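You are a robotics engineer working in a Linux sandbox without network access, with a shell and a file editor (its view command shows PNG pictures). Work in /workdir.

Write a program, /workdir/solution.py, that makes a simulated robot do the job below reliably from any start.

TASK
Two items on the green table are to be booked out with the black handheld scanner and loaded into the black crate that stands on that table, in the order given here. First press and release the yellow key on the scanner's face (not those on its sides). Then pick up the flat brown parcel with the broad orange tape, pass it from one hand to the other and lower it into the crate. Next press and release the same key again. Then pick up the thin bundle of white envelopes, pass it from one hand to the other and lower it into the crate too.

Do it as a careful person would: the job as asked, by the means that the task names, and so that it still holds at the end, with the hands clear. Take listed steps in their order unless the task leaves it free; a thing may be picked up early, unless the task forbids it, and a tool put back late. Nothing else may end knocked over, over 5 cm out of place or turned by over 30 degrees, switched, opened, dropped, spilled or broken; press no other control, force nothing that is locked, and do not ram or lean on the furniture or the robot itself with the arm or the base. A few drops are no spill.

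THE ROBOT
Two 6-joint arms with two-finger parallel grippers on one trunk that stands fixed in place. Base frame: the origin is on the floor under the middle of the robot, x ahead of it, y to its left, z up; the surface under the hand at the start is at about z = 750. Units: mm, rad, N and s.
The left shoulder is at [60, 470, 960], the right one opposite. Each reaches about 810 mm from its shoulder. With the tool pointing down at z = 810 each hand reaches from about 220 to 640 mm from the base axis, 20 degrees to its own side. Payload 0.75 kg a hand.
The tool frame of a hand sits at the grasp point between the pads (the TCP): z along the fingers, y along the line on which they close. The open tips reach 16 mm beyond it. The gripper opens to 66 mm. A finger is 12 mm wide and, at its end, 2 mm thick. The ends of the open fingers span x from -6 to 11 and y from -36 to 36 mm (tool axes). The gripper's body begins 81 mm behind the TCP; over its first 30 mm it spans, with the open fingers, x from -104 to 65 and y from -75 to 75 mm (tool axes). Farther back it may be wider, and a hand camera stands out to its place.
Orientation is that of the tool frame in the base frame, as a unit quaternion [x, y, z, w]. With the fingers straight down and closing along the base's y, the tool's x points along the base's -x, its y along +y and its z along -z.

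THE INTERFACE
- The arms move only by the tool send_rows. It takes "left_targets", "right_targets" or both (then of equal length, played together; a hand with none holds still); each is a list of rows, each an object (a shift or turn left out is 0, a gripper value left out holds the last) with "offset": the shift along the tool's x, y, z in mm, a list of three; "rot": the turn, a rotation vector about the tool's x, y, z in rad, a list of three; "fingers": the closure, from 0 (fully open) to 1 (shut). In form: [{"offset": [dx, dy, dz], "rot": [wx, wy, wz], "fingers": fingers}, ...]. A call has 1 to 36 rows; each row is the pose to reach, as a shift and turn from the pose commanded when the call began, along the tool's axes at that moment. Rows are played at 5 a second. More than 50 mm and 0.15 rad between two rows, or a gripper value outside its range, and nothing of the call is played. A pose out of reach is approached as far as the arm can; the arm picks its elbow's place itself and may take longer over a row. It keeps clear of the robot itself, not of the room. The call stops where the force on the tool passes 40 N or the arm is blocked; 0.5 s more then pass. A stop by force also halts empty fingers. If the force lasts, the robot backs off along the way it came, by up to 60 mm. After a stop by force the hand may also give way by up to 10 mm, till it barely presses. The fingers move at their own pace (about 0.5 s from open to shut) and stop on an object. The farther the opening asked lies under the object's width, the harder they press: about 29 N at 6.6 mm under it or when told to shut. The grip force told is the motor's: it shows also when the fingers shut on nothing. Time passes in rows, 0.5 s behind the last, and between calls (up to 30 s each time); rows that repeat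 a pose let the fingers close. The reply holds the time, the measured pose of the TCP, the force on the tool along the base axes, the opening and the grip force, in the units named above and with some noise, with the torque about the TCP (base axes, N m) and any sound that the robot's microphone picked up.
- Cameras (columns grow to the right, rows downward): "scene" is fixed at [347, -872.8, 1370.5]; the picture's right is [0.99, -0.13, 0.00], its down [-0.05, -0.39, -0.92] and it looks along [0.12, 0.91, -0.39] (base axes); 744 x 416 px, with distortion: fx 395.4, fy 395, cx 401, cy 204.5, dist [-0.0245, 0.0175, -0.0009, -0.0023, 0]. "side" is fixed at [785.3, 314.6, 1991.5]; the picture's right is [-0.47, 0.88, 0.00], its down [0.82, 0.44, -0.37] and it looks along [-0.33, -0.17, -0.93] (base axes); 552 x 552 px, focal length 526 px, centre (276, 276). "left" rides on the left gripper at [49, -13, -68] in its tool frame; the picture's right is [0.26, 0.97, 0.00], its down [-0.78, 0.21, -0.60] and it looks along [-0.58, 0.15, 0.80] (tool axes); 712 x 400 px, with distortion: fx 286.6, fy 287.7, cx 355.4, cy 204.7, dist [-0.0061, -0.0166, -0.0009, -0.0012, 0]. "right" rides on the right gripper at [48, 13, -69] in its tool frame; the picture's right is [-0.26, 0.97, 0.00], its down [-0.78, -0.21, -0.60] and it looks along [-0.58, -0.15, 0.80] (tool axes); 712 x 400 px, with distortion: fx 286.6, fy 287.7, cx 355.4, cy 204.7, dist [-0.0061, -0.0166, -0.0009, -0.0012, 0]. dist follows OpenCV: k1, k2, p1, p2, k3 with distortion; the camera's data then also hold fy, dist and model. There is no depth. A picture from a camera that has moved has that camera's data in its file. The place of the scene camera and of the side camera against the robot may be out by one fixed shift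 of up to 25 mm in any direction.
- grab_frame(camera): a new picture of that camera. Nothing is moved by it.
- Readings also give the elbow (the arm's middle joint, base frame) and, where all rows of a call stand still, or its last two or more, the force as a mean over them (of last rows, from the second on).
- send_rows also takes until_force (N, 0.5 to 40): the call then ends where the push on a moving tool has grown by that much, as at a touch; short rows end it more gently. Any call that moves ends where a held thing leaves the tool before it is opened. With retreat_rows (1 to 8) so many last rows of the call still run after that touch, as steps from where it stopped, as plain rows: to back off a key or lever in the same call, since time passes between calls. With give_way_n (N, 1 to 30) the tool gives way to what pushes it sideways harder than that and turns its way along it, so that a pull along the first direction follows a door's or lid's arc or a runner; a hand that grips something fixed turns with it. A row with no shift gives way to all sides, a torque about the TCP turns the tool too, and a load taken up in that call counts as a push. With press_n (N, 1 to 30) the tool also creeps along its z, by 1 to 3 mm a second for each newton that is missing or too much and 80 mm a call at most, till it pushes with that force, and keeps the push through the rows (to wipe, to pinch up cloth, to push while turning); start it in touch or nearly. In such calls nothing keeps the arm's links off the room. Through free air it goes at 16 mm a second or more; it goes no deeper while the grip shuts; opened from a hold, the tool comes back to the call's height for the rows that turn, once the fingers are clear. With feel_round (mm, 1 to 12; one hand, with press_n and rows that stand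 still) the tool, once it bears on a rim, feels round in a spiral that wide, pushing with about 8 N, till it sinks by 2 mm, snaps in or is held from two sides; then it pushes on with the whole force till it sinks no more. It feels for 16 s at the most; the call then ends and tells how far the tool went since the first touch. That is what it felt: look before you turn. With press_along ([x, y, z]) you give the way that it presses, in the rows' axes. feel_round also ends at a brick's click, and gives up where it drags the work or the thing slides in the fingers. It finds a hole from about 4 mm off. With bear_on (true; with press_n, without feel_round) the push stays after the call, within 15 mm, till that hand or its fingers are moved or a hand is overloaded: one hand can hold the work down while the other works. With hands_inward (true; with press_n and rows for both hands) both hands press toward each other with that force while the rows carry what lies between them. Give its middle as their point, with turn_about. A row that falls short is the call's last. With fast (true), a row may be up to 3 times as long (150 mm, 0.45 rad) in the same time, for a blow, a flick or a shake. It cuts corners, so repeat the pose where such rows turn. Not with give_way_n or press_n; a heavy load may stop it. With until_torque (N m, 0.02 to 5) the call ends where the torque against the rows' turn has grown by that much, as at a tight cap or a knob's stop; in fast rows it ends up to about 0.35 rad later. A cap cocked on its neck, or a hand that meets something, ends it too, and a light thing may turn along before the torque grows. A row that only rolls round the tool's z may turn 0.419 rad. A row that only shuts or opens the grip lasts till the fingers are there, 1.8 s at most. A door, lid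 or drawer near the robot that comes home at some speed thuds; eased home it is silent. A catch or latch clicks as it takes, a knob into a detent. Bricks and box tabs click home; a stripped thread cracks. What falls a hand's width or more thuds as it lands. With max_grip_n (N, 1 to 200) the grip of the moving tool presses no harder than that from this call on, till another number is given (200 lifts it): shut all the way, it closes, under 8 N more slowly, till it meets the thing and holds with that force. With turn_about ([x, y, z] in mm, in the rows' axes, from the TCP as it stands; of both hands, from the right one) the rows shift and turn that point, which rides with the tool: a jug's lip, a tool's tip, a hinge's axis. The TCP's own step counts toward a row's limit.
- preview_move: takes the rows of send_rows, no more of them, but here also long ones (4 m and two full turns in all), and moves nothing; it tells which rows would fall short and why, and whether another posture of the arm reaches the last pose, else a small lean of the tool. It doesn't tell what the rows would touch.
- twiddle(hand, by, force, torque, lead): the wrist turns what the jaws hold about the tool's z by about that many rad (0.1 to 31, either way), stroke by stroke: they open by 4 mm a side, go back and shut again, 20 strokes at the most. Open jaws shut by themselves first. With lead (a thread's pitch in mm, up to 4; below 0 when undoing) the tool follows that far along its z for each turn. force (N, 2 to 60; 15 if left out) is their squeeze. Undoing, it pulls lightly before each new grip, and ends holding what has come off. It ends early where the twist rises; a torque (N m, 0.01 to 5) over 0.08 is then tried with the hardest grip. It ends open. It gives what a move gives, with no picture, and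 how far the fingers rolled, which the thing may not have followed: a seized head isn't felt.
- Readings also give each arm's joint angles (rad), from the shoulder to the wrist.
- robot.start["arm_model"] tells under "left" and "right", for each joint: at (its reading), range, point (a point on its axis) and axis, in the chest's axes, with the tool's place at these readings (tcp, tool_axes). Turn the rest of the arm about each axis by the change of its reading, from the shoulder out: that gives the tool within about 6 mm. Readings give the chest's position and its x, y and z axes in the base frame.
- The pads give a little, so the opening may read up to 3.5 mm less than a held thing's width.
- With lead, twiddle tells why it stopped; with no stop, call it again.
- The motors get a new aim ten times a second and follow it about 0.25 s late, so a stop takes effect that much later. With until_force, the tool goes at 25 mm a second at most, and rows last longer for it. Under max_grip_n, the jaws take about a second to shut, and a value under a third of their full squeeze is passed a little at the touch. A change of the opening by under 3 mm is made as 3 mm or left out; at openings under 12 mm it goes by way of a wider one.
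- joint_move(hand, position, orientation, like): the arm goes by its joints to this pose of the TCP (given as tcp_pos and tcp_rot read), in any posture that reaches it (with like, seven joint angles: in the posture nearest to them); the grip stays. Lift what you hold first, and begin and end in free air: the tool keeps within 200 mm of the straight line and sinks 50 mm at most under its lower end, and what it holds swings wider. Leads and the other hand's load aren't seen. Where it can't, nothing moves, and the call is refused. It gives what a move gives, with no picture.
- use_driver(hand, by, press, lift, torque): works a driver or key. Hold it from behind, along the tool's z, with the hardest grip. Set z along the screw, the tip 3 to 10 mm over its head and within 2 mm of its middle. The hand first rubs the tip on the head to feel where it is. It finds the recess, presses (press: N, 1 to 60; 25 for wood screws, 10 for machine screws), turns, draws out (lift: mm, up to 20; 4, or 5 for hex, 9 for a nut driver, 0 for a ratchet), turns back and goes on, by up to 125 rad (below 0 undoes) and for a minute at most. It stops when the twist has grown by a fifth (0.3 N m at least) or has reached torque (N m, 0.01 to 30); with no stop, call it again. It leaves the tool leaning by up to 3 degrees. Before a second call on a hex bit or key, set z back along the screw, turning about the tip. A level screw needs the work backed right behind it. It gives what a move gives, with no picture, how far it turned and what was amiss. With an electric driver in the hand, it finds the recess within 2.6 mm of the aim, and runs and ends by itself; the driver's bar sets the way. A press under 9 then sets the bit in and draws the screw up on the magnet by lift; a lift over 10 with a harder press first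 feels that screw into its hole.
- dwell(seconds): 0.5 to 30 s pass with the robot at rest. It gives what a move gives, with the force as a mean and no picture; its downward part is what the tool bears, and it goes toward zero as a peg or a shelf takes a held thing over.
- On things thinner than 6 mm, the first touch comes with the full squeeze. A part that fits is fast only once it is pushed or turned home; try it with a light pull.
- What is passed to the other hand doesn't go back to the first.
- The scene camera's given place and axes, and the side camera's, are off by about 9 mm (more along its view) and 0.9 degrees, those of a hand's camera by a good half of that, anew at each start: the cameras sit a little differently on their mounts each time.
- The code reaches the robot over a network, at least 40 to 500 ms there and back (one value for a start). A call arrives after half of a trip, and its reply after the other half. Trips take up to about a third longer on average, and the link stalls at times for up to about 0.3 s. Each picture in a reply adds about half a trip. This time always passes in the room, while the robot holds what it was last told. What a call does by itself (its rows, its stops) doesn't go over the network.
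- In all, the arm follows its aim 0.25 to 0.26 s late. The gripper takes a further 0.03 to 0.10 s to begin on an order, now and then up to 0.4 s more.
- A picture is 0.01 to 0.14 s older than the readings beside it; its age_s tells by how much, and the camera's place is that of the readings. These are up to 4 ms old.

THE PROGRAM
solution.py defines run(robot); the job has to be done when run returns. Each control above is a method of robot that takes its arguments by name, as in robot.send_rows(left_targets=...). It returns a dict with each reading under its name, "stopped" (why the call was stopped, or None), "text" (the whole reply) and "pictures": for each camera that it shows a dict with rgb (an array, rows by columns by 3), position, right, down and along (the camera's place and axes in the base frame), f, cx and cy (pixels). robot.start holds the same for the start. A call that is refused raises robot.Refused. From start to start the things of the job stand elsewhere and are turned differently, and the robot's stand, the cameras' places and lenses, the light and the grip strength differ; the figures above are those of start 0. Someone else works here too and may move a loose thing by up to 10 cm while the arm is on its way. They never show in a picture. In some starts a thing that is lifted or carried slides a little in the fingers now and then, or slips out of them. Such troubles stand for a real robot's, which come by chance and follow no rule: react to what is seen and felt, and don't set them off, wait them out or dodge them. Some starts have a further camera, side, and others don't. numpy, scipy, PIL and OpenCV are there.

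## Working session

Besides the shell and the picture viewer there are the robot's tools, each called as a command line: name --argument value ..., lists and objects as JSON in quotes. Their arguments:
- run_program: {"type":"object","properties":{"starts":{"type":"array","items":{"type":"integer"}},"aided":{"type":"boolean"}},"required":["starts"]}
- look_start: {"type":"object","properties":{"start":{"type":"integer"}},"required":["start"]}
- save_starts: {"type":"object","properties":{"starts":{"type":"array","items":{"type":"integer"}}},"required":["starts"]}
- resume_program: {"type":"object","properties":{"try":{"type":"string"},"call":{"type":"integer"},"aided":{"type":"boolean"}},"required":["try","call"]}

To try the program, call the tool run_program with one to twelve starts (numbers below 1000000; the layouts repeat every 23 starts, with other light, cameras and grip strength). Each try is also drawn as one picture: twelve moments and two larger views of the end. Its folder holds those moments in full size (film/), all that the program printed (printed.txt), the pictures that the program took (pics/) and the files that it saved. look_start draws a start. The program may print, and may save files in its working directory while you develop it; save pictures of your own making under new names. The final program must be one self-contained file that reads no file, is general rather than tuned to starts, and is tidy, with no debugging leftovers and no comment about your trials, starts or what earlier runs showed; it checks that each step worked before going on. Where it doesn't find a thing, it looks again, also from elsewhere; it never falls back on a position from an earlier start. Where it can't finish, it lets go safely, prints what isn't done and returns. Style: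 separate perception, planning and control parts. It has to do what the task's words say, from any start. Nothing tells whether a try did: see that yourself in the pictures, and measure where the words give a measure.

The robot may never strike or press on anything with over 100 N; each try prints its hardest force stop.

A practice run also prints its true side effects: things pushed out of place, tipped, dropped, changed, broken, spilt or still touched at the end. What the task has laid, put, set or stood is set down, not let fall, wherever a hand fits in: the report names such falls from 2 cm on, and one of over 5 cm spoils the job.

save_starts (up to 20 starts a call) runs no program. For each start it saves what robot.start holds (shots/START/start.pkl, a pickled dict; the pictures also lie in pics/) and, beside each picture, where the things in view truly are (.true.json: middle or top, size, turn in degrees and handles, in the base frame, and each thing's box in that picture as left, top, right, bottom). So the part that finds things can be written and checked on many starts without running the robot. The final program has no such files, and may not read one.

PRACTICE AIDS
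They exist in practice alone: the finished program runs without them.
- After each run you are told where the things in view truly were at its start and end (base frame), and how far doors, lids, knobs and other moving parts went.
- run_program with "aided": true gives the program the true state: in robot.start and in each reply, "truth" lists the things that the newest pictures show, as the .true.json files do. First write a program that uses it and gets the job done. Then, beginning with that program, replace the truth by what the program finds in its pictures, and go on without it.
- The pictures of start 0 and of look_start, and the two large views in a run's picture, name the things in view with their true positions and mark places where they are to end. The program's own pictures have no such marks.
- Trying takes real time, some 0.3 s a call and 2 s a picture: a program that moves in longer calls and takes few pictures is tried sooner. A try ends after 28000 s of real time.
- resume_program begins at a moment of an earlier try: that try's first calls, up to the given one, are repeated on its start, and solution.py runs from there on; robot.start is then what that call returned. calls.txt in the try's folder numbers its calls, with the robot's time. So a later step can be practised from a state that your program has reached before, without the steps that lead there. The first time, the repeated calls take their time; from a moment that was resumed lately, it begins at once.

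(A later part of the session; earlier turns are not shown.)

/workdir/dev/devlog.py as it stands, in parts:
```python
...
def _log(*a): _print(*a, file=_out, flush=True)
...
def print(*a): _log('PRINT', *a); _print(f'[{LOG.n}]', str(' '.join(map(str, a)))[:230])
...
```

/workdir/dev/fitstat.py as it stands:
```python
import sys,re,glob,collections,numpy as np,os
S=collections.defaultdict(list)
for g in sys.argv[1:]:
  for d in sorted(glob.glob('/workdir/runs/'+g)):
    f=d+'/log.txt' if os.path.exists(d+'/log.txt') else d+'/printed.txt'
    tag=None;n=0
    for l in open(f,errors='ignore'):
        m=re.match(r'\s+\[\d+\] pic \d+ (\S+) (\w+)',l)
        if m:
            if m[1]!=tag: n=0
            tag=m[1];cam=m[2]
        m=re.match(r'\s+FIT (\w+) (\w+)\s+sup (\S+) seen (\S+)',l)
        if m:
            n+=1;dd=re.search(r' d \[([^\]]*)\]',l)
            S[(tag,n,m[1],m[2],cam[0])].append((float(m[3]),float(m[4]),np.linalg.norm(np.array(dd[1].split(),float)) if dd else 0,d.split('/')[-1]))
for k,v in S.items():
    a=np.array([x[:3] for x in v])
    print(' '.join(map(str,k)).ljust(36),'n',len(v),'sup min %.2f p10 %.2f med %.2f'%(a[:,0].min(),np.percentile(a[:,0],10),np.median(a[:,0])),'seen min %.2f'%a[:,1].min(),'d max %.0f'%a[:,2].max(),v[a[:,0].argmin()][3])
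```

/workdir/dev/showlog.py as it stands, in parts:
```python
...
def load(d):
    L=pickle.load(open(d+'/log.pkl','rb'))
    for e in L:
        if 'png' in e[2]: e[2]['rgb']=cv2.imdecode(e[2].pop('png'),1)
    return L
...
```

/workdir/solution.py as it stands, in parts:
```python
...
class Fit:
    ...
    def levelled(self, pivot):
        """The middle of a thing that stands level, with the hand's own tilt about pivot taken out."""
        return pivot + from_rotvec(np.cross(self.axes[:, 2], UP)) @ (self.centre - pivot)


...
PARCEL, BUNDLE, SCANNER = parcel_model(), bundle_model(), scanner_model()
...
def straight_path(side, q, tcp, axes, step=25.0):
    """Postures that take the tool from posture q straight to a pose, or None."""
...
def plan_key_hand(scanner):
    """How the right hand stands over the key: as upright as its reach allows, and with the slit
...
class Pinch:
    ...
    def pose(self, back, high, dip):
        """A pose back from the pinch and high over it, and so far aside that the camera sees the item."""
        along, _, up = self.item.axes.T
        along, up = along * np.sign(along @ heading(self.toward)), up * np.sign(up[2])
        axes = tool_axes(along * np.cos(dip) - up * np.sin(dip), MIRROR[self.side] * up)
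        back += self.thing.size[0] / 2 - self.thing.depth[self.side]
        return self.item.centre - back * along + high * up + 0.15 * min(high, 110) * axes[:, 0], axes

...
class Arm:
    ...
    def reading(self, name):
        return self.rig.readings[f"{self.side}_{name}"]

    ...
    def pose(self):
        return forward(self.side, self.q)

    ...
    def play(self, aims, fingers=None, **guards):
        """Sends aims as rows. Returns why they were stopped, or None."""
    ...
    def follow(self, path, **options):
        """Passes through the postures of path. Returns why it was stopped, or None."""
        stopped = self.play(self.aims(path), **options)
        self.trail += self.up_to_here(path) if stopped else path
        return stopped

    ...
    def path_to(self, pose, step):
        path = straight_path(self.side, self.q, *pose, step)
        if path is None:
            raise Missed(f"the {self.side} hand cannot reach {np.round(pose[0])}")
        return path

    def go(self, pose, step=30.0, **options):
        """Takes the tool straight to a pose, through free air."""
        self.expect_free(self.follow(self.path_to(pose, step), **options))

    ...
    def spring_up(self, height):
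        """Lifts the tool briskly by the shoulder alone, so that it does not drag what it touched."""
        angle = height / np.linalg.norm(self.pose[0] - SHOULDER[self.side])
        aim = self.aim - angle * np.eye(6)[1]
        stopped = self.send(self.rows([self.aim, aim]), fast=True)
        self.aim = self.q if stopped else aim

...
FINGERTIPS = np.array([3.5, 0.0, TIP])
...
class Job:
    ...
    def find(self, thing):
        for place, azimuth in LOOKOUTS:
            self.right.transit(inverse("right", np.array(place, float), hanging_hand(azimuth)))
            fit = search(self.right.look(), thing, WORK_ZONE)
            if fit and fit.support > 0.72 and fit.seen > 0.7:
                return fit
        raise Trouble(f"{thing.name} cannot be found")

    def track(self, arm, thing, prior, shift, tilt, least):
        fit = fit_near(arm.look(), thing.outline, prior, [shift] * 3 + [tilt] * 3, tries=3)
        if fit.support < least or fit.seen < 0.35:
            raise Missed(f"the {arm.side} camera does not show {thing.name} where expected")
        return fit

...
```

run_program --starts '[6,15,23,24,25,26,27,28]' --aided true

```text
start 6: the program ran to its end; ended at 277 s after 129 calls; force stops 0; side effects: none; picture: runs/026_start6/film.png
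truly, at the start (base frame, mm): front scan key middle [460.0, -139.0, 770.0], slid to -0.0 (shut 0.0, open 1.0); orange-taped parcel middle [380.0, -350.0, 890.0], turned -90.0 degrees; upper black crate middle [489.0, 271.0, 901.0], turned 13.0 degrees; bundle of envelopes middle [666.0, -120.0, 848.0], turned 0.0 degrees; small upright parcel middle [380.0, -350.0, 812.0], turned -90.0 degrees; big parcel middle [658.0, -388.0, 988.0], turned -66.0 degrees
truly, at the end (base frame, mm): front scan key middle [460.0, -139.0, 770.0], slid to -0.0 (shut 0.0, open 1.0); orange-taped parcel middle [565.0, 276.0, 772.0], turned 16.0 degrees; upper black crate middle [489.0, 271.0, 901.0], turned 13.0 degrees; bundle of envelopes middle [416.0, 249.0, 785.0], turned 25.0 degrees; big parcel middle [658.0, -388.0, 988.0], turned -66.0 degrees
truly, parts that move: front scan key slides from 0 (shut) to 1 (open) mm: -0 at the start, -0 to 1.2 on the way, -0 at the end; left scan key slides from 0 (shut) to 1 (open) mm: -0 at the start, -0 to -0 on the way, -0 at the end; right scan key slides from 0 (shut) to 1 (open) mm: -0 at the start, -0 to -0 on the way, -0 at the end

start 15: the program ran to its end; ended at 244 s after 129 calls; force stops 0; side effects: none; picture: runs/026_start15/film.png
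truly, at the start (base frame, mm): front scan key middle [410.0, -89.0, 770.0], slid to -0.0 (shut 0.0, open 1.0); orange-taped parcel middle [330.0, -300.0, 890.0], turned -90.0 degrees; upper black crate middle [601.0, 360.0, 901.0], turned 158.0 degrees; bundle of envelopes middle [616.0, -70.0, 848.0], turned 0.0 degrees; big parcel middle [608.0, -338.0, 988.0], turned -66.0 degrees; small upright parcel middle [330.0, -300.0, 812.0], turned -90.0 degrees
truly, at the end (base frame, mm): orange-taped parcel middle [620.0, 316.0, 772.0], turned -23.0 degrees; upper black crate middle [601.0, 360.0, 901.0], turned 158.0 degrees; bundle of envelopes middle [692.0, 336.0, 794.0], turned -168.0 degrees; big parcel middle [608.0, -338.0, 988.0], turned -66.0 degrees
truly, parts that move: front scan key slides from 0 (shut) to 1 (open) mm: -0 at the start, -0 to 1.2 on the way, -0 at the end; left scan key slides from 0 (shut) to 1 (open) mm: -0 at the start, -0 to -0 on the way, -0 at the end

start 23: the program ran to its end; ended at 227 s after 131 calls; force stops 0; side effects: none; picture: runs/026_start23/film.png
truly, at the start (base frame, mm): front scan key middle [460.0, -139.0, 770.0], slid to -0.0 (shut 0.0, open 1.0); orange-taped parcel middle [380.0, -350.0, 890.0], turned -90.0 degrees; upper black crate middle [646.0, 295.0, 901.0], turned -31.0 degrees; bundle of envelopes middle [666.0, -120.0, 848.0], turned 0.0 degrees; small upright parcel middle [380.0, -350.0, 812.0], turned -90.0 degrees; big parcel middle [658.0, -388.0, 988.0], turned -66.0 degrees
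truly, at the end (base frame, mm): front scan key middle [460.0, -139.0, 770.0], slid to -0.0 (shut 0.0, open 1.0); orange-taped parcel middle [665.0, 282.0, 772.0], turned -12.0 degrees; upper black crate middle [646.0, 295.0, 901.0], turned -31.0 degrees; bundle of envelopes middle [719.0, 268.0, 794.0], turned 169.0 degrees; big parcel middle [658.0, -388.0, 988.0], turned -66.0 degrees
truly, parts that move: front scan key slides from 0 (shut) to 1 (open) mm: -0 at the start, -0 to 1.2 on the way, -0 at the end; left scan key slides from 0 (shut) to 1 (open) mm: -0 at the start, -0 to -0 on the way, -0 at the end; right scan key slides from 0 (shut) to 1 (open) mm: -0 at the start, -0 to -0 on the way, -0 at the end

start 24: the program ran to its end; ended at 215 s after 128 calls; force stops 0; side effects: none; picture: runs/026_start24/film.png
truly, at the start (base frame, mm): front scan key middle [410.0, -89.0, 770.0], slid to -0.0 (shut 0.0, open 1.0); orange-taped parcel middle [330.0, -300.0, 890.0], turned -90.0 degrees; upper black crate middle [573.0, 378.0, 901.0], turned -95.0 degrees; bundle of envelopes middle [616.0, -70.0, 848.0], turned 0.0 degrees; big parcel middle [608.0, -338.0, 988.0], turned -66.0 degrees; small upright parcel middle [330.0, -300.0, 812.0], turned -90.0 degrees
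truly, at the end (base frame, mm): front scan key middle [410.0, -89.0, 770.0], slid to -0.0 (shut 0.0, open 1.0); orange-taped parcel middle [569.0, 384.0, 772.0], turned -87.0 degrees; upper black crate middle [573.0, 378.0, 901.0], turned -95.0 degrees; bundle of envelopes middle [570.0, 324.0, 794.0], turned 93.0 degrees; big parcel middle [608.0, -338.0, 988.0], turned -66.0 degrees
truly, parts that move: front scan key slides from 0 (shut) to 1 (open) mm: -0 at the start, -0 to 1.2 on the way, -0 at the end; left scan key slides from 0 (shut) to 1 (open) mm: -0 at the start, -0 to -0 on the way, -0 at the end; right scan key slides from 0 (shut) to 1 (open) mm: -0 at the start, -0 to -0 on the way, -0 at the end

start 25: the program ran to its end; ended at 235 s after 130 calls; force stops 0; side effects: none; picture: runs/026_start25/film.png
truly, at the start (base frame, mm): front scan key middle [460.0, -189.0, 770.0], slid to -0.0 (shut 0.0, open 1.0); orange-taped parcel middle [380.0, -400.0, 890.0], turned -90.0 degrees; upper black crate middle [520.0, 222.0, 901.0], turned 18.0 degrees; bundle of envelopes middle [666.0, -170.0, 848.0], turned 0.0 degrees; small upright parcel middle [380.0, -400.0, 812.0], turned -90.0 degrees; big parcel middle [658.0, -438.0, 988.0], turned -66.0 degrees
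truly, at the end (base frame, mm): front scan key middle [460.0, -189.0, 770.0], slid to -0.0 (shut 0.0, open 1.0); orange-taped parcel middle [598.0, 249.0, 772.0], turned 19.0 degrees; upper black crate middle [520.0, 222.0, 901.0], turned 18.0 degrees; bundle of envelopes middle [560.0, 232.0, 794.0], turned -158.0 degrees; big parcel middle [658.0, -438.0, 988.0], turned -66.0 degrees
truly, parts that move: front scan key slides from 0 (shut) to 1 (open) mm: -0 at the start, -0 to 1.2 on the way, -0 at the end; left scan key slides from 0 (shut) to 1 (open) mm: -0 at the start, -0 to -0 on the way, -0 at the end; right scan key slides from 0 (shut) to 1 (open) mm: -0 at the start, -0 to -0 on the way, -0 at the end; scanner power key slides from 0 (shut) to 1 (open) mm: -0 at the start, -0 to -0 on the way, -0 at the end

start 26: the program ran to its end; ended at 273 s after 129 calls; force stops 0; side effects: none; picture: runs/026_start26/film.png
truly, at the start (base frame, mm): front scan key middle [460.0, -189.0, 770.0], slid to -0.0 (shut 0.0, open 1.0); orange-taped parcel middle [380.0, -400.0, 890.0], turned -90.0 degrees; upper black crate middle [657.0, 271.0, 901.0], turned 149.0 degrees; bundle of envelopes middle [666.0, -170.0, 848.0], turned 0.0 degrees; small upright parcel middle [380.0, -400.0, 812.0], turned -90.0 degrees; big parcel middle [658.0, -438.0, 988.0], turned -66.0 degrees
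truly, at the end (base frame, mm): front scan key middle [460.0, -189.0, 770.0], slid to -0.0 (shut 0.0, open 1.0); orange-taped parcel middle [641.0, 228.0, 772.0], turned -21.0 degrees; upper black crate middle [657.0, 271.0, 901.0], turned 149.0 degrees; bundle of envelopes middle [695.0, 201.0, 794.0], turned 159.0 degrees; big parcel middle [658.0, -438.0, 988.0], turned -66.0 degrees
truly, parts that move: front scan key slides from 0 (shut) to 1 (open) mm: -0 at the start, -0 to 1.2 on the way, -0 at the end; left scan key slides from 0 (shut) to 1 (open) mm: -0 at the start, -0 to -0 on the way, -0 at the end

start 27: the program ran to its end; ended at 262 s after 130 calls; force stops 0; side effects: none; picture: runs/026_start27/film.png
truly, at the start (base frame, mm): front scan key middle [410.0, -189.0, 770.0], slid to -0.0 (shut 0.0, open 1.0); orange-taped parcel middle [330.0, -400.0, 890.0], turned -90.0 degrees; upper black crate middle [592.0, 268.0, 901.0], turned -16.0 degrees; bundle of envelopes middle [616.0, -170.0, 848.0], turned 0.0 degrees; big parcel middle [608.0, -438.0, 988.0], turned -66.0 degrees; small upright parcel middle [330.0, -400.0, 812.0], turned -90.0 degrees; square parcel middle [596.0, -424.0, 839.0], turned -60.0 degrees
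truly, at the end (base frame, mm): front scan key middle [410.0, -189.0, 770.0], slid to -0.0 (shut 0.0, open 1.0); orange-taped parcel middle [657.0, 244.0, 772.0], turned -16.0 degrees; upper black crate middle [592.0, 268.0, 901.0], turned -16.0 degrees; bundle of envelopes middle [702.0, 234.0, 794.0], turned 164.0 degrees; big parcel middle [608.0, -438.0, 988.0], turned -66.0 degrees
truly, parts that move: front scan key slides from 0 (shut) to 1 (open) mm: -0 at the start, -0 to 1.2 on the way, -0 at the end; left scan key slides from 0 (shut) to 1 (open) mm: -0 at the start, -0 to -0 on the way, -0 at the end; right scan key slides from 0 (shut) to 1 (open) mm: -0 at the start, -0 to -0 on the way, -0 at the end

start 28: the program ran to its end; ended at 243 s after 129 calls; force stops 0; side effects: none; picture: runs/026_start28/film.png
truly, at the start (base frame, mm): front scan key middle [410.0, -189.0, 770.0], slid to -0.0 (shut 0.0, open 1.0); orange-taped parcel middle [330.0, -400.0, 890.0], turned -90.0 degrees; upper black crate middle [631.0, 147.0, 901.0], turned 0.0 degrees; bundle of envelopes middle [616.0, -170.0, 848.0], turned 0.0 degrees; big parcel middle [608.0, -438.0, 988.0], turned -66.0 degrees; small upright parcel middle [330.0, -400.0, 812.0], turned -90.0 degrees; square parcel middle [596.0, -424.0, 839.0], turned -60.0 degrees
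truly, at the end (base frame, mm): front scan key middle [410.0, -189.0, 770.0], slid to -0.0 (shut 0.0, open 1.0); orange-taped parcel middle [623.0, 156.0, 772.0], turned -30.0 degrees; upper black crate middle [631.0, 147.0, 901.0], turned 0.0 degrees; bundle of envelopes middle [686.0, 124.0, 794.0], turned 151.0 degrees; big parcel middle [608.0, -438.0, 988.0], turned -66.0 degrees
truly, parts that move: front scan key slides from 0 (shut) to 1 (open) mm: -0 at the start, -0 to 1.2 on the way, -0 at the end; left scan key slides from 0 (shut) to 1 (open) mm: -0 at the start, -0 to -0 on the way, -0 at the end; right scan key slides from 0 (shut) to 1 (open) mm: -0 at the start, -0 to -0 on the way, -0 at the end; scanner power key slides from 0 (shut) to 1 (open) mm: -0 at the start, -0 to -0 on the way, -0 at the end
```

```bash
cd /workdir/dev; cat audit.py; python audit.py '026_*'; python fitstat.py '026_*'; cat /workdir/runs/026_*/printed.txt
```

```text
import sys,re,glob,pickle,numpy as np
from scipy.spatial.transform import Rotation as Rot
np.set_printoptions(precision=0,suppress=True)
for d in sorted(sum([glob.glob('/workdir/runs/'+g) for g in sys.argv[1:]],[]),key=lambda s:(s.split('/')[-1][:3],int(s.split('start')[-1]))):
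    T=open(d+'/log.txt').read().splitlines()
    out=[d.split('/')[-1]]
    out.append('clk '+','.join(str(l.count('click')) for l in T if 'click' in l and l.startswith('[')))
    out+= ['crate'+re.sub(r'\s+',' ',l.split('err')[1]) for l in T if 'CRATE' in l and 'err' in l][:1]
    out+= [l.split()[0]+l.split()[2]+':'+re.search(r"'heard': '([^']*)",l)[1] for l in T if "'heard'" in l and 'click' not in l]
    out+= [l.split()[0]+l.split()[2]+':STOP '+l.split("'stopped'")[1][22:70] for l in T if "'stopped'" in l and 'as much as was asked' not in l]
    out.append('touch%d'%sum('as much as was asked' in l for l in T))
    L=pickle.load(open(d+'/log.pkl','rb'))
    first={}
    for e in L:
        for n,t in e[5].items(): first.setdefault(n,t)
    far={}
    for e in L:
        for n,t in e[5].items():
            if n[:4] not in('oran','bund') and 'key' not in n: far[n]=max(far.get(n,0),np.linalg.norm(np.subtract(t['centre'],first[n]['centre'])))
    out+=[f'{n.split()[0]}+{v:.0f}' for n,v in far.items() if v>2.5]
    for name,th in (('orange-taped parcel',31),('bundle of envelopes',14)):
        for h in ('right','left'):
            P=[]
            for e in L:
                r=e[3];t=[t for t in e[4] or [] if t['name']==name]
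                if t and -5<r[h+'_width']-th<5 and (h=='left' or r['left_width']>60):
                    P.append((np.array(t[0]['centre'])-r[h+'_tcp_pos'])@Rot.from_quat(r[h+'_tcp_rot']).as_matrix())
            if P: out.append(f"{name[0]}{h[0]} "+'>'.join(','.join(f'{x:.0f}' for x in p) for p in (P[0],P[-1])))
    print(' | '.join(out))
026_start6 | clk 1,1 | crate [13.7 18.2] 4.5 | touch2 | or -4,-2,71>-5,7,69 | ol 7,-13,61>5,4,72 | br -8,7,97>-4,7,95 | bl -2,-16,80>1,-11,82
026_start15 | clk 1,1 | crate [ -2.9 -12.5] -0.2 | touch2 | or 7,2,74>6,-2,74 | ol -10,11,79>-17,4,75 | br 6,2,103>3,-2,103 | bl 6,12,87>-2,-8,80
026_start23 | clk 1,2 | crate [-14.7 17.3] -1.8 | touch2 | or -14,5,67>-14,18,64 | ol -5,-7,62>-5,-2,66 | br -25,3,92>-8,17,82 | bl -2,-10,81>2,-3,86
026_start24 | clk 1,1,1 | crate [ 4.8 -6.2] -1.4 | touch2 | or 13,-13,78>4,-7,79 | ol 5,5,72>5,3,72 | br -1,13,96>-4,-9,110 | bl 2,7,85>2,-1,85
026_start25 | clk 4,1 | crate [10.3 9.6] 1.7 | touch2 | or -7,2,66>-6,11,66 | ol -6,-12,63>-3,4,70 | br -17,3,96>-6,11,92 | bl -7,-14,77>-4,-2,86
026_start26 | clk 1,1 | crate [ -0.1 -16.3] -2.4 | touch2 | or 15,-4,79>13,-11,80 | ol 14,5,74>5,3,74 | br 18,4,104>6,-11,114 | bl 11,4,85>2,-3,84
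026_start27 | clk 1,1 | crate [ 2.3 -8.9] -0.6 | touch2 | or 10,-6,76>4,-7,77 | ol 8,11,79>7,-1,80 | br 5,10,101>-1,-7,112 | bl 4,12,87>1,-1,82
026_start28 | clk 1,1,1 | crate [ 7.7 -13.6] -0.3 | touch1 | or -4,6,72>-2,6,70 | ol -1,-5,66>3,-1,68 | br -6,-1,98>-2,6,92 | bl -1,-5,82>5,7,83
find_crate 1 search_crate upper l    n 8 sup min 0.76 p10 0.77 med 0.81 seen min 0.71 d max 0 026_start6
find_crate 2 search_crate upper r    n 8 sup min 0.73 p10 0.74 med 0.80 seen min 0.68 d max 0 026_start25
find.s 1 search front r              n 16 sup min 0.99 p10 0.99 med 1.00 seen min 0.80 d max 0 026_start6
press_key 1 fit_near front r         n 16 sup min 1.00 p10 1.00 med 1.00 seen min 0.99 d max 17 026_start15
press_key 2 fit_near front r         n 16 sup min 1.00 p10 1.00 med 1.00 seen min 0.99 d max 7 026_start15
press_key 3 fit_near front r         n 16 sup min 1.00 p10 1.00 med 1.00 seen min 0.99 d max 3 026_start15
find.p 1 search orange r             n 8 sup min 0.82 p10 0.83 med 0.91 seen min 0.75 d max 0 026_start23
pick_up.p 1 fit_near orange r        n 8 sup min 0.66 p10 0.68 med 0.73 seen min 0.78 d max 47 026_start24
close_on.p 1 fit_near orange r       n 8 sup min 0.64 p10 0.65 med 0.68 seen min 0.87 d max 11 026_start25
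hand_over.p 1 fit_near orange l      n 8 sup min 0.73 p10 0.74 med 0.76 seen min 0.84 d max 23 026_start15
hand_over.p 2 fit_near orange l      n 8 sup min 0.58 p10 0.61 med 0.70 seen min 0.82 d max 9 026_start25
close_on.p 1 fit_near orange l       n 8 sup min 0.48 p10 0.55 med 0.72 seen min 0.58 d max 14 026_start26
recheck_crate.p 1 fit_near upper r   n 8 sup min 0.70 p10 0.70 med 0.76 seen min 0.68 d max 2 026_start25
seen_in_crate.p 1 search orange l    n 8 sup min 0.76 p10 0.81 med 0.90 seen min 0.95 d max 0 026_start28
find.e 1 search bundle r             n 8 sup min 0.86 p10 0.87 med 0.87 seen min 0.71 d max 0 026_start25
pick_up.e 1 fit_near bundle r        n 8 sup min 0.89 p10 0.92 med 0.95 seen min 0.46 d max 40 026_start25
close_on.e 1 fit_near bundle r       n 8 sup min 0.73 p10 0.82 med 0.91 seen min 0.59 d max 9 026_start23
hand_over.e 1 fit_near bundle l      n 8 sup min 0.64 p10 0.66 med 0.71 seen min 0.86 d max 26 026_start26
hand_over.e 2 fit_near bundle l      n 8 sup min 0.75 p10 0.75 med 0.81 seen min 0.78 d max 9 026_start23
close_on.e 1 fit_near bundle l       n 8 sup min 0.49 p10 0.55 med 0.64 seen min 0.61 d max 7 026_start25
recheck_crate.e 1 fit_near upper r   n 8 sup min 0.66 p10 0.72 med 0.83 seen min 0.68 d max 2 026_start6
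seen_in_crate.e 1 search bundle l    n 8 sup min 0.85 p10 0.89 med 0.92 seen min 0.77 d max 0 026_start28
```

```bash
cd /workdir/runs; for s in 23 24 25 28; do echo "== $s"; grep -n -B3 -A2 click 026_start$s/log.txt | grep -v "^--" | cut -c1-230 | sed 's/^[0-9]*[-:]//' ; done; cat /workdir/dev/t_key.py
```

```text
== 23
[18] 41.3 press_key send_ r p=[463.2, -140.8, 790.1] F=[-14.1, -10.4, 3.8] w=0.0 
[19] 42.1 press_key send_ r p=[462.1, -142.3, 786.5] F=[2.0, 2.0, 4.3] w=0.0 
[20] 43.0 press_key send_ r p=[461.6, -142.5, 784.9] F=[1.8, 2.8, 6.4] w=0.0 
[21] 43.8 press_key send_ r p=[461.6, -142.6, 784.2] F=[1.7, 2.0, 9.4] w=0.0 {'heard': 'click'}
[22] 44.5 press_key send_ r p=[479.8, -128.2, 883.5] F=[1.2, 0.4, -5.2] w=0.0 
[23] 48.6 press_key send_ r p=[299.3, -168.1, 1158.9] F=[1.8, 0.8, -7.3] w=66.0 
[79] 143.8 press_key send_ r p=[458.4, -140.1, 788.7] F=[-8.6, -7.3, 2.6] w=0.0 
[80] 144.6 press_key send_ r p=[457.9, -140.3, 787.3] F=[-1.0, -1.7, 4.8] w=0.0 
[81] 145.3 press_key send_ r p=[457.8, -140.7, 785.4] F=[-4.7, -3.1, 6.2] w=0.0 
[82] 146.2 press_key send_ r p=[458.2, -140.3, 784.6] F=[-3.8, -3.0, 8.9] w=0.0 {'heard': 'click, click'}
[83] 146.9 press_key send_ r p=[475.8, -125.4, 883.6] F=[-1.4, -0.7, -7.0] w=0.0 
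[84] 151.0 press_key send_ r p=[295.8, -171.8, 1164.5] F=[2.4, 0.8, -7.0] w=66.0 
== 24
[16] 38.3 press_key send_ r p=[409.4, -96.0, 795.0] F=[-4.6, -5.1, 3.8] w=0.0 
[17] 39.0 press_key send_ r p=[409.6, -95.1, 792.3] F=[5.0, 3.6, 5.9] w=0.0 
[18] 39.8 press_key send_ r p=[408.9, -95.4, 788.2] F=[-3.4, -5.8, 4.5] w=0.0 
[19] 40.5 press_key send_ r p=[408.9, -95.3, 786.8] F=[-4.2, -6.0, 7.5] w=0.0 {'heard': 'click'}
[20] 41.3 press_key send_ r p=[427.8, -73.9, 884.1] F=[-2.9, -4.1, -6.8] w=0.0 {'heard': 'click'}
[21] 45.0 press_key send_ r p=[300.0, -167.3, 1158.1] F=[-0.6, -1.3, -10.0] w=66.0 
[22] 46.0 pick_up.p send_ r p=[298.5, -167.6, 1160.2] F=[3.9, 6.0, -0.8] w=66.0 
[76] 134.0 press_key send_ r p=[410.4, -93.8, 790.3] F=[-0.8, -1.4, 5.8] w=0.0 
[77] 134.7 press_key send_ r p=[410.5, -93.4, 788.1] F=[1.0, -0.5, 5.6] w=0.0 
[78] 135.5 press_key send_ r p=[410.9, -93.0, 787.8] F=[2.1, 2.0, 6.1] w=0.0 
[79] 136.2 press_key send_ r p=[410.7, -93.1, 787.0] F=[5.5, 2.8, 8.4] w=0.0 {'heard': 'click'}
[80] 137.0 press_key send_ r p=[425.3, -78.1, 888.2] F=[3.5, 3.3, -3.6] w=0.0 
[81] 140.7 press_key send_ r p=[299.3, -171.3, 1158.6] F=[-0.3, -1.8, -9.5] w=66.0 
== 25
[17] 41.0 press_key send_ r p=[459.3, -190.2, 792.6] F=[-1.8, -0.6, 4.5] w=0.0 
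[18] 41.8 press_key send_ r p=[461.2, -190.2, 789.7] F=[2.9, 1.8, 5.4] w=0.0 
[19] 42.6 press_key send_ r p=[460.5, -190.6, 786.7] F=[-3.8, -2.0, 4.9] w=0.0 
[20] 43.5 press_key send_ r p=[460.6, -191.1, 785.8] F=[-4.0, -1.4, 7.3] w=0.0 {'heard': 'click, click, click, click'}
[21] 44.3 press_key send_ r p=[480.0, -178.0, 885.7] F=[-1.7, -0.3, -7.0] w=0.0 
[22] 48.1 press_key send_ r p=[300.3, -168.9, 1160.4] F=[-9.9, -13.2, -11.5] w=66.1 
[78] 147.8 press_key send_ r p=[455.4, -191.1, 789.9] F=[-5.8, -5.0, 4.9] w=0.0 
[79] 148.6 press_key send_ r p=[455.8, -190.7, 788.1] F=[-0.9, -0.1, 5.3] w=0.0 
[80] 149.4 press_key send_ r p=[455.6, -190.9, 786.6] F=[-2.6, -1.0, 6.2] w=0.0 
[81] 150.2 press_key send_ r p=[455.9, -191.0, 785.9] F=[-3.5, -2.7, 9.9] w=0.0 {'heard': 'click'}
[82] 151.2 press_key send_ r p=[477.4, -175.3, 888.8] F=[4.6, 3.3, -7.2] w=0.0 
[83] 155.0 press_key send_ r p=[295.0, -171.1, 1165.2] F=[-9.7, -14.1, -13.4] w=66.1 
== 28
[17] 40.4 press_key send_ r p=[411.3, -183.2, 791.9] F=[-11.9, -7.8, 4.0] w=0.0 
[18] 41.2 press_key send_ r p=[411.8, -183.0, 790.1] F=[-8.0, -6.4, 4.3] w=0.0 
[19] 42.0 press_key send_ r p=[410.4, -184.2, 786.1] F=[4.3, 4.1, 5.5] w=0.0 
[20] 43.0 press_key send_ r p=[410.1, -184.2, 785.4] F=[4.1, 5.3, 10.3] w=0.0 {'heard': 'click'}
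[21] 43.8 press_key send_ r p=[423.6, -168.7, 891.5] F=[5.7, 3.9, -3.1] w=0.0 {'heard': 'click'}
[22] 47.6 press_key send_ r p=[302.0, -166.9, 1157.4] F=[-10.2, -12.2, -12.7] w=66.0 
[23] 48.6 pick_up.p send_ r p=[302.1, -166.9, 1158.3] F=[-9.5, -12.9, -13.2] w=66.0 
[78] 150.7 press_key send_ r p=[409.6, -182.6, 793.4] F=[-0.6, -0.3, 4.3] w=0.0 
[79] 151.5 press_key send_ r p=[405.1, -186.5, 788.1] F=[3.0, 1.9, 5.3] w=0.0 
[80] 152.3 press_key send_ r p=[404.7, -187.0, 786.1] F=[-3.7, -2.1, 6.0] w=0.0 
[81] 153.2 press_key send_ r p=[404.6, -186.9, 785.3] F=[-2.5, -1.5, 10.5] w=0.0 {'heard': 'click'}
[82] 154.0 press_key send_ r p=[430.3, -166.2, 888.3] F=[-3.3, -0.9, -6.1] w=0.0 
[83] 157.8 press_key send_ r p=[296.7, -168.9, 1162.4] F=[-8.9, -12.2, -13.0] w=66.0 

def _do(self):
    arm = self.right
    scanner = self.find(SCANNER)
    axes = hanging_hand((azimuth_of(scanner.axes[:, 0]) % np.pi) - np.pi / 2)
    def over_key(high, back=0.0):
        key = scanner.levelled(arm.pose[0] + arm.pose[1] @ FINGERTIPS)
        return key - axes @ (FINGERTIPS + [-back, 0, high]), axes
    arm.go(over_key(150, 30))
    scanner = self.track(arm, SCANNER, scanner, 14, 0.05, .5)
    arm.go(over_key(70, 20), fingers=1)
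    scanner = self.track(arm, SCANNER, scanner, 7, 0.04, .5)
    arm.go(over_key(32), step=10)
    scanner = self.track(arm, SCANNER, scanner, 3, 0.03, .5)
    res = {}
    S = np.array([0, 1.0, 0, 0, 0, 0])
    def fast(d):
        (a, A), (b, B) = forward('right', arm.aim), forward('right', arm.aim - d * S)
        self.rig.move('send_rows', right_targets=[{'offset': ((b - a) @ A).tolist(), 'rot': to_rotvec(A.T @ B).tolist()}], fast=True)
        arm.aim = arm.aim - d * S
    for rep in range(4):
        for style in 'LQRS':
            was = scanner.centre
            c0 = self.rig.clicks
            if style in 'QRS':
                q = inverse('right', *over_key(0)) - 0.016 * S
                arm.go(forward('right', q), step=4)
                for k in range(12):
                    arm.play([arm.aim + 0.005 * S])
                    if self.rig.clicks > c0: break
            else:
                arm.go(over_key(9), step=4)
                arm.press_for_click(over_key(-25))
            c1 = self.rig.clicks
            if style in 'LR': fast(0.25)
            if style in 'Q': arm.play([arm.aim - 0.09 * S])
            if style in 'S': arm.play([arm.aim - 0.004 * k * S for k in range(6, 20)])
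            c2 = self.rig.clicks
            arm.go(over_key(60), step=20)
            arm.go(over_key(32), step=10)
            scanner = self.track(arm, SCANNER, scanner, 3, 0.03, .5)
            res.setdefault(style, []).append(f"{c1 - c0}{c2 - c1}{self.rig.clicks - c2} {np.linalg.norm((scanner.centre - was)[:2]):.1f}")
    for k in res: print(k, res[k])
Job.do = _do
```

```bash
cd /workdir/runs; for d in 021_* 022_* 023_*; do echo $d; cat $d/printed.txt; done; cd ../dev; python audit.py '020_*' '024_*' '025_*' | cut -d'|' -f1,2 | tr '\n' ';'; echo; cd ../runs; for d in 024_* 025_* 026_*; do grep -B1 "click" $d/log.txt | grep -v "^--" | awk -v d=$d '{gsub(/[\[\],]/," "); printf "%s%s/%s%s ", ($0~/click/?"*":""), $9, $13, ($0~/click.*click/?"!!":"")} END {print d}'; done
```

```text
021_start1
[166] {'A': [(1, 4), (1, 4), (0, 0)], 'B': [(1, 1), (1, 0), (0, 0)], 'C': [(1, 4), (1, 4), (0, 0)], 'D': [(1, 4), (1, 4), (0, 0)], 'E': [(1, 3), (1, 0), (0, 0)], 'F': [(1, 4), (1, 0), (0, 0)]}
021_start9
[167] {'A': [(1, 0), (1, 0), (0, 0)], 'B': [(1, 0), (1, 0), (0, 0)], 'C': [(1, 0), (1, 4), (0, 0)], 'D': [(1, 3), (1, 0), (0, 0)], 'E': [(1, 2), (1, 2), (0, 0)], 'F': [(1, 4), (0, 0), (0, 0)]}
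022_start1
[131] G ['110 0.1 up19', '100 0.3 up20', '100 0.1 up17']
[131] H ['110 0.2 up12', '100 0.3 up13', '110 0.0 up12']
[131] I ['110 0.2 up19', '210 0.3 up21', '100 0.1 up20']
[131] J ['100 0.2 up10', '110 0.2 up13', '110 0.1 up10']
[131] K ['120 0.2 up13', '120 0.1 up14', '100 0.3 up13']
022_start9
[137] G ['100 0.1 up20', '110 0.2 up23', '100 10.6 up19']
[137] H ['100 0.1 up14', '100 0.2 up14', '100 3.5 up14']
[137] I ['100 0.3 up21', '110 0.4 up17', '120 0.1 up20']
[137] J ['110 0.2 up13', '100 0.2 up11', '100 0.2 up14']
[137] K ['120 0.3 up12', '100 0.2 up13', '130 0.3 up12']
023_start1
[138] L ['100 0.2', '100 0.1', '100 0.2', '100 0.0']
[138] Q ['100 0.2', '100 0.2', '100 0.2', '110 0.3']
[138] R ['100 0.3', '110 0.1', '200 0.1', '100 0.1']
[138] S ['310 0.3', '120 0.3', '210 0.2', '210 0.3']
023_start9
[138] L ['100 0.1', '100 0.1', '100 0.1', '100 0.5']
[138] Q ['100 0.5', '200 0.1', '100 0.1', '100 0.2']
[138] R ['300 0.1', '200 0.2', '200 0.3', '200 0.3']
[138] S ['210 0.3', '120 0.2', '100 0.5', '100 0.3']
020_start9 | clk 1,1,1,3 ;024_start10 | clk 1,1 ;024_start11 | clk 1,1 ;024_start12 | clk 1,1 ;024_start13 | clk 1,1 ;025_start6 | clk  ;025_start14 | clk 1,1 ;025_start15 | clk 1 ;025_start16 | clk 1,1 ;025_start17 | clk 1,1 ;025_start18 | clk 1,1 ;025_start19 | clk 1,1 ;025_start20 | clk 1,1 ;025_start21 | clk 1,1 ;025_start22 | clk 1,1 ;
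787.0/6.3 *785.9/7.5 787.2/5.7 *785.7/9.5 024_start10
789.8/5.0 *786.9/8.8 788.5/5.7 *787.2/8.0 024_start11
788.0/3.6 *787.0/8.5 788.0/7.6 *787.0/9.8 024_start12
787.7/6.3 *786.6/8.7 787.1/6.0 *786.7/9.6 024_start13
785.3/6.3 *784.6/9.0 785.3/6.2 *784.5/10.5 025_start14
787.1/5.0 *785.9/7.2 025_start15
787.7/6.4 *786.6/10.4 788.0/5.9 *786.8/7.6 025_start16
785.5/6.7 *784.8/8.5 786.3/5.3 *785.1/8.5 025_start17
788.3/5.8 *787.2/7.1 788.4/6.1 *787.3/7.9 025_start18
787.7/7.1 *786.9/10.5 788.2/5.1 *787.0/7.9 025_start19
786.7/6.2 *785.5/8.7 786.5/6.0 *785.3/9.9 025_start20
788.2/5.7 *787.4/7.1 787.9/4.6 *787.3/6.3 025_start21
786.2/5.1 *785.4/5.8 786.4/5.7 *785.4/7.2 025_start22
025_start6
787.1/6.7 *786.1/8.0 786.6/6.9 *785.9/10.1 026_start15
784.9/6.4 *784.2/9.4 785.4/6.2 *784.6/8.9!! 026_start23
788.2/4.5 *786.8/7.5 *884.1/-6.8 787.8/6.1 *787.0/8.4 026_start24
786.7/4.9 *785.8/7.3!! 786.6/6.2 *785.9/9.9 026_start25
788.0/5.7 *786.9/7.0 787.6/5.4 *786.6/9.5 026_start26
787.7/6.9 *786.8/13.9 788.6/5.9 *787.1/7.3 026_start27
786.1/5.5 *785.4/10.3 *891.5/-3.1 786.1/6.0 *785.3/10.5 026_start28
785.5/6.1 *785.0/9.0 786.1/7.3 *785.2/9.4 026_start6
```

```bash
cd /workdir/dev; cat > t_key.py <<'E'

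def _do(self):
    arm = self.right
    scanner = self.find(SCANNER)
    axes = plan_key_hand(scanner)
    def over_key(high):
        key = scanner.levelled(arm.pose[0] + arm.pose[1] @ FINGERTIPS)
        return key - axes @ (FINGERTIPS + [0, 0, high]), axes
    arm.go(over_key(150))
    scanner = self.track(arm, SCANNER, scanner, 14, 0.05, .5)
    arm.go(over_key(70))
    scanner = self.track(arm, SCANNER, scanner, 7, 0.04, .5)
    res = {}
    for rep in range(6):
        for style in 'NOP':
            arm.go(over_key(32), step=10, fingers=0)
            was = scanner.centre
            scanner = self.track(arm, SCANNER, scanner, 3, 0.03, .5)
            arm.go(over_key(11), step=7, fingers=1)
            c0 = self.rig.clicks
            arm.go(over_key(5), step=3.5)
            if style == 'N': arm.follow(arm.path_to(over_key(-13), 40))
            if style == 'O': arm.follow(arm.path_to(over_key(-13), 7))
            if style == 'P': arm.follow(arm.path_to(over_key(-9), 40))
            c1 = self.rig.clicks; F = arm.reading('wrist_force')[2]
            arm.spring_up(130)
            c2 = self.rig.clicks
            arm.go(over_key(60), step=20)
            res.setdefault(style, []).append(f"{c1 - c0}{c2 - c1} {F:.0f}N {np.linalg.norm((scanner.centre - was)[:2]):.1f}")
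    for k in res: print(k, ' | '.join(res[k]))
Job.do = _do
E
cat src/[a-f]*.py t_key.py devlog.py > /workdir/solution.py
```

```text
(no output)
```

run_program --starts '[23,24,25,28]' --aided true

```text
start 23: the program ran to its end; ended at 139 s after 133 calls; force stops 1, the hardest at 40 N; side effects: none; picture: runs/027_start23/film.png
truly, at the start (base frame, mm): front scan key middle [460.0, -139.0, 770.0], slid to -0.0 (shut 0.0, open 1.0); orange-taped parcel middle [380.0, -350.0, 890.0], turned -90.0 degrees; upper black crate middle [646.0, 295.0, 901.0], turned -31.0 degrees; bundle of envelopes middle [666.0, -120.0, 848.0], turned 0.0 degrees; small upright parcel middle [380.0, -350.0, 812.0], turned -90.0 degrees; big parcel middle [658.0, -388.0, 988.0], turned -66.0 degrees
truly, at the end (base frame, mm): front scan key middle [461.0, -138.0, 770.0], slid to -0.0 (shut 0.0, open 1.0); orange-taped parcel middle [380.0, -350.0, 890.0], turned -90.0 degrees; upper black crate middle [646.0, 295.0, 901.0], turned -31.0 degrees; bundle of envelopes middle [666.0, -120.0, 848.0], turned 0.0 degrees; handheld scanner middle [461.0, -79.0, 760.0], turned 0.0 degrees; left scan key middle [424.0, -67.0, 760.0], slid to -0.0 (shut 0.0, open 1.0); held parcel middle [670.0, -150.0, 795.0], turned -90.0 degrees; small upright parcel middle [380.0, -350.0, 812.0], turned -90.0 degrees; square parcel middle [646.0, -374.0, 839.0], turned -60.0 degrees; big parcel middle [658.0, -388.0, 988.0], turned -66.0 degrees; tall parcel middle [842.0, -93.0, 878.0], turned -50.0 degrees; grey parcel middle [814.0, -315.0, 859.0], turned -60.0 degrees; black mailer bag middle [886.0, -87.0, 766.0]
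truly, parts that move: front scan key slides from 0 (shut) to 1 (open) mm: -0 at the start, -0 to 1.2 on the way, -0 at the end; left scan key slides from 0 (shut) to 1 (open) mm: -0 at the start, -0 to -0 on the way, -0 at the end
[133] N 11 24N 3.0 | 10 20N 0.4 | 10 22N 0.4 | 11 23N 0.1 | 10 7N 1.3 | 01 7N 0.2
[133] O 10 23N 0.3 | 11 22N 0.3 | 11 24N 0.2 | 11 20N 0.3 | 10 7N 0.3 | 10 7N 0.1
[133] P 20 14N 0.4 | 10 18N 0.4 | 11 17N 0.4 | 40 0N 0.3 | 00 5N 0.2 | 00 5N 0.2

start 24: the program ran to its end; ended at 147 s after 133 calls; force stops 1, the hardest at 40 N; side effects: none; picture: runs/027_start24/film.png
truly, at the start (base frame, mm): front scan key middle [410.0, -89.0, 770.0], slid to -0.0 (shut 0.0, open 1.0); orange-taped parcel middle [330.0, -300.0, 890.0], turned -90.0 degrees; upper black crate middle [573.0, 378.0, 901.0], turned -95.0 degrees; bundle of envelopes middle [616.0, -70.0, 848.0], turned 0.0 degrees; big parcel middle [608.0, -338.0, 988.0], turned -66.0 degrees; small upright parcel middle [330.0, -300.0, 812.0], turned -90.0 degrees
truly, at the end (base frame, mm): front scan key middle [410.0, -89.0, 770.0], slid to -0.0 (shut 0.0, open 1.0); orange-taped parcel middle [330.0, -300.0, 890.0], turned -90.0 degrees; upper black crate middle [573.0, 378.0, 901.0], turned -95.0 degrees; bundle of envelopes middle [616.0, -70.0, 848.0], turned 0.0 degrees; handheld scanner middle [410.0, -30.0, 760.0], turned 0.0 degrees; left scan key middle [373.0, -18.0, 760.0], slid to -0.0 (shut 0.0, open 1.0); held parcel middle [620.0, -100.0, 795.0], turned -90.0 degrees; small upright parcel middle [330.0, -300.0, 812.0], turned -90.0 degrees; square parcel middle [596.0, -324.0, 839.0], turned -60.0 degrees; big parcel middle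 [608.0, -338.0, 988.0], turned -66.0 degrees; tall parcel middle [792.0, -43.0, 878.0], turned -50.0 degrees; grey parcel middle [764.0, -265.0, 859.0], turned -60.0 degrees; black mailer bag middle [836.0, -37.0, 766.0]
truly, parts that move: front scan key slides from 0 (shut) to 1 (open) mm: -0 at the start, -0 to 1.2 on the way, -0 at the end; left scan key slides from 0 (shut) to 1 (open) mm: -0 at the start, -0 to -0 on the way, -0 at the end
[133] N 40 2N 1.8 | 10 6N 0.4 | 10 7N 0.2 | 10 7N 0.2 | 11 6N 0.1 | 10 14N 0.2
[133] O 10 6N 0.3 | 10 6N 0.2 | 10 8N 0.3 | 10 8N 0.3 | 01 5N 0.1 | 30 7N 0.1
[133] P 00 5N 0.6 | 00 5N 0.1 | 00 6N 0.3 | 00 5N 0.1 | 00 5N 0.3 | 00 4N 0.1

start 25: the program ran to its end; ended at 141 s after 133 calls; force stops 1, the hardest at 40 N; side effects: none; picture: runs/027_start25/film.png
truly, at the start (base frame, mm): front scan key middle [460.0, -189.0, 770.0], slid to -0.0 (shut 0.0, open 1.0); orange-taped parcel middle [380.0, -400.0, 890.0], turned -90.0 degrees; upper black crate middle [520.0, 222.0, 901.0], turned 18.0 degrees; bundle of envelopes middle [666.0, -170.0, 848.0], turned 0.0 degrees; small upright parcel middle [380.0, -400.0, 812.0], turned -90.0 degrees; big parcel middle [658.0, -438.0, 988.0], turned -66.0 degrees
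truly, at the end (base frame, mm): front scan key middle [462.0, -188.0, 770.0], slid to -0.0 (shut 0.0, open 1.0); orange-taped parcel middle [380.0, -400.0, 890.0], turned -90.0 degrees; upper black crate middle [520.0, 222.0, 901.0], turned 18.0 degrees; bundle of envelopes middle [666.0, -170.0, 848.0], turned 0.0 degrees; handheld scanner middle [461.0, -129.0, 760.0], turned 1.0 degrees; left scan key middle [424.0, -117.0, 760.0], slid to -0.0 (shut 0.0, open 1.0); held parcel middle [670.0, -200.0, 795.0], turned -90.0 degrees; small upright parcel middle [380.0, -400.0, 812.0], turned -90.0 degrees; square parcel middle [646.0, -424.0, 839.0], turned -60.0 degrees; big parcel middle [658.0, -438.0, 988.0], turned -66.0 degrees; tall parcel middle [842.0, -143.0, 878.0], turned -50.0 degrees; grey parcel middle [814.0, -365.0, 859.0], turned -60.0 degrees; low parcel middle [823.0, -372.0, 780.0], turned -60.0 degrees; black mailer bag middle [886.0, -137.0, 766.0]
truly, parts that move: front scan key slides from 0 (shut) to 1 (open) mm: -0 at the start, -0 to 1.2 on the way, -0 at the end; left scan key slides from 0 (shut) to 1 (open) mm: -0 at the start, -0 to -0 on the way, -0 at the end
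[133] N 31 26N 1.6 | 21 28N 0.6 | 21 28N 0.1 | 10 28N 0.2 | 10 13N 0.3 | 10 12N 0.1
[133] O 11 27N 0.3 | 11 29N 0.2 | 11 28N 0.3 | 11 26N 0.5 | 10 11N 0.0 | 10 9N 0.3
[133] P 21 19N 0.3 | 10 20N 0.7 | 10 22N 0.3 | 40 3N 0.2 | 01 7N 0.1 | 10 7N 0.6

start 28: the program ran to its end; ended at 135 s after 133 calls; force stops 0; side effects: none; picture: runs/027_start28/film.png
truly, at the start (base frame, mm): front scan key middle [410.0, -189.0, 770.0], slid to -0.0 (shut 0.0, open 1.0); orange-taped parcel middle [330.0, -400.0, 890.0], turned -90.0 degrees; upper black crate middle [631.0, 147.0, 901.0], turned 0.0 degrees; bundle of envelopes middle [616.0, -170.0, 848.0], turned 0.0 degrees; big parcel middle [608.0, -438.0, 988.0], turned -66.0 degrees; small upright parcel middle [330.0, -400.0, 812.0], turned -90.0 degrees; square parcel middle [596.0, -424.0, 839.0], turned -60.0 degrees
truly, at the end (base frame, mm): front scan key middle [411.0, -188.0, 770.0], slid to -0.0 (shut 0.0, open 1.0); orange-taped parcel middle [330.0, -400.0, 890.0], turned -90.0 degrees; upper black crate middle [631.0, 147.0, 901.0], turned 0.0 degrees; bundle of envelopes middle [616.0, -170.0, 848.0], turned 0.0 degrees; handheld scanner middle [411.0, -129.0, 760.0], turned 0.0 degrees; left scan key middle [374.0, -117.0, 760.0], slid to -0.0 (shut 0.0, open 1.0); held parcel middle [620.0, -200.0, 795.0], turned -90.0 degrees; small upright parcel middle [330.0, -400.0, 812.0], turned -90.0 degrees; square parcel middle [596.0, -424.0, 839.0], turned -60.0 degrees; big parcel middle [608.0, -438.0, 988.0], turned -66.0 degrees; tall parcel middle [792.0, -143.0, 878.0], turned -50.0 degrees; grey parcel middle [764.0, -365.0, 859.0], turned -60.0 degrees;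 low parcel middle [773.0, -372.0, 780.0], turned -60.0 degrees; black mailer bag middle [836.0, -137.0, 766.0]
truly, parts that move: front scan key slides from 0 (shut) to 1 (open) mm: -0 at the start, -0 to 1.3 on the way, -0 at the end; left scan key slides from 0 (shut) to 1 (open) mm: -0 at the start, -0 to -0 on the way, -0 at the end
[133] N 11 29N 1.3 | 11 32N 0.6 | 10 26N 0.2 | 11 28N 0.3 | 20 28N 0.3 | 11 30N 0.1
[133] O 10 27N 1.0 | 11 25N 0.1 | 10 26N 0.2 | 11 29N 0.3 | 10 27N 0.3 | 11 31N 0.2
[133] P 10 21N 0.3 | 20 24N 0.3 | 10 20N 0.2 | 11 26N 0.3 | 10 21N 0.3 | 20 23N 0.3
```

```bash
cd /workdir/dev; grep -n -B2 -A3 "'stopped'" ../runs/027_start24/log.txt | cut -c1-420; python - <<'E'
import pickle
L=pickle.load(open('/workdir/runs/027_start24/log.pkl','rb'))
print(L[-1][5]['front scan key'])
E
cat > t_key.py <<'E'

def _do(self):
    arm = self.right
    scanner = self.find(SCANNER)
    axes = plan_key_hand(scanner)
    def over_key(high):
        key = scanner.levelled(arm.pose[0] + arm.pose[1] @ FINGERTIPS)
        return key - axes @ (FINGERTIPS + [0, 0, high]), axes
    arm.go(over_key(150))
    scanner = self.track(arm, SCANNER, scanner, 14, 0.05, .5)
    arm.go(over_key(70))
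    scanner = self.track(arm, SCANNER, scanner, 7, 0.04, .5)
    for rep in range(2):
        arm.go(over_key(32), step=10, fingers=0)
        scanner = self.track(arm, SCANNER, scanner, 3, 0.03, .5)
        arm.go(over_key(11), step=7, fingers=1)
        arm.go(over_key(2), step=3.5)
        q = arm.q
        path = straight_path('right', q, *over_key(-8), 0.8)
        aims = arm.aims(path)
        back = [aims[0] + (aims[0] - aims[-1]) * k / len(aims) for k in range(1, 10)]
        for aim in aims + aims[::-1][1:] + back:
            c0 = self.rig.clicks
            arm.play([aim])
            t = [t for t in self.rig.readings.get('truth') or [] if t['name'] == 'front scan key']
            _log('KEY', rep, self.rig.clicks - c0, arm.reading('wrist_force')[2], round(arm.pose[0][2], 1), t and {k: v for k, v in t[0].items() if k not in ('name', 'size', 'box')})
        arm.spring_up(130)
        arm.go(over_key(60), step=20)
Job.do = _do
E
cat src/[a-f]*.py t_key.py devlog.py > /workdir/solution.py
```

```text
14-[10] 12.7 _do send_ r p=[410.1, -94.2, 796.5] F=[5.9, 3.0, 5.1] w=0.0 
15-[11] 13.7 _do send_ r p=[410.6, -92.8, 792.2] F=[-12.3, -13.9, 4.5] w=0.0 
16:[12] 14.7 _do send_ r p=[412.6, -91.1, 787.2] F=[3.0, 3.3, 1.7] w=0.0 {'stopped': 'stopped in row 1 (right hand): the force on the tool passed its limit at 40 N (the readings are from after the stop); the commanded pose is now the measured one', 'heard': 'click, click, click, click', 'stops so far': '1, the hardest at 40 N'}
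17-[13] 15.5 _do send_ r p=[428.4, -74.7, 897.0] F=[4.6, 3.9, -6.7] w=0.0 {'stops so far': '1, the hardest at 40 N'}
18-[14] 16.7 _do send_ r p=[413.9, -89.9, 859.1] F=[-17.3, -17.0, -1.1] w=0.0 {'stops so far': '1, the hardest at 40 N'}
19-[15] 18.0 _do send_ r p=[414.5, -89.9, 830.5] F=[2.4, 2.1, 4.8] w=66.0 {'stops so far': '1, the hardest at 40 N'}
{'name': 'front scan key', 'centre': [410.0, -89.0, 770.0], 'handles': [[410.0, -89.0, 771.0]], 'moves': 'slides', 'axis': [0.0, 0.0, -1.0], 'now': -0.0, 'shut_open': [0.0, 1.0]}
```

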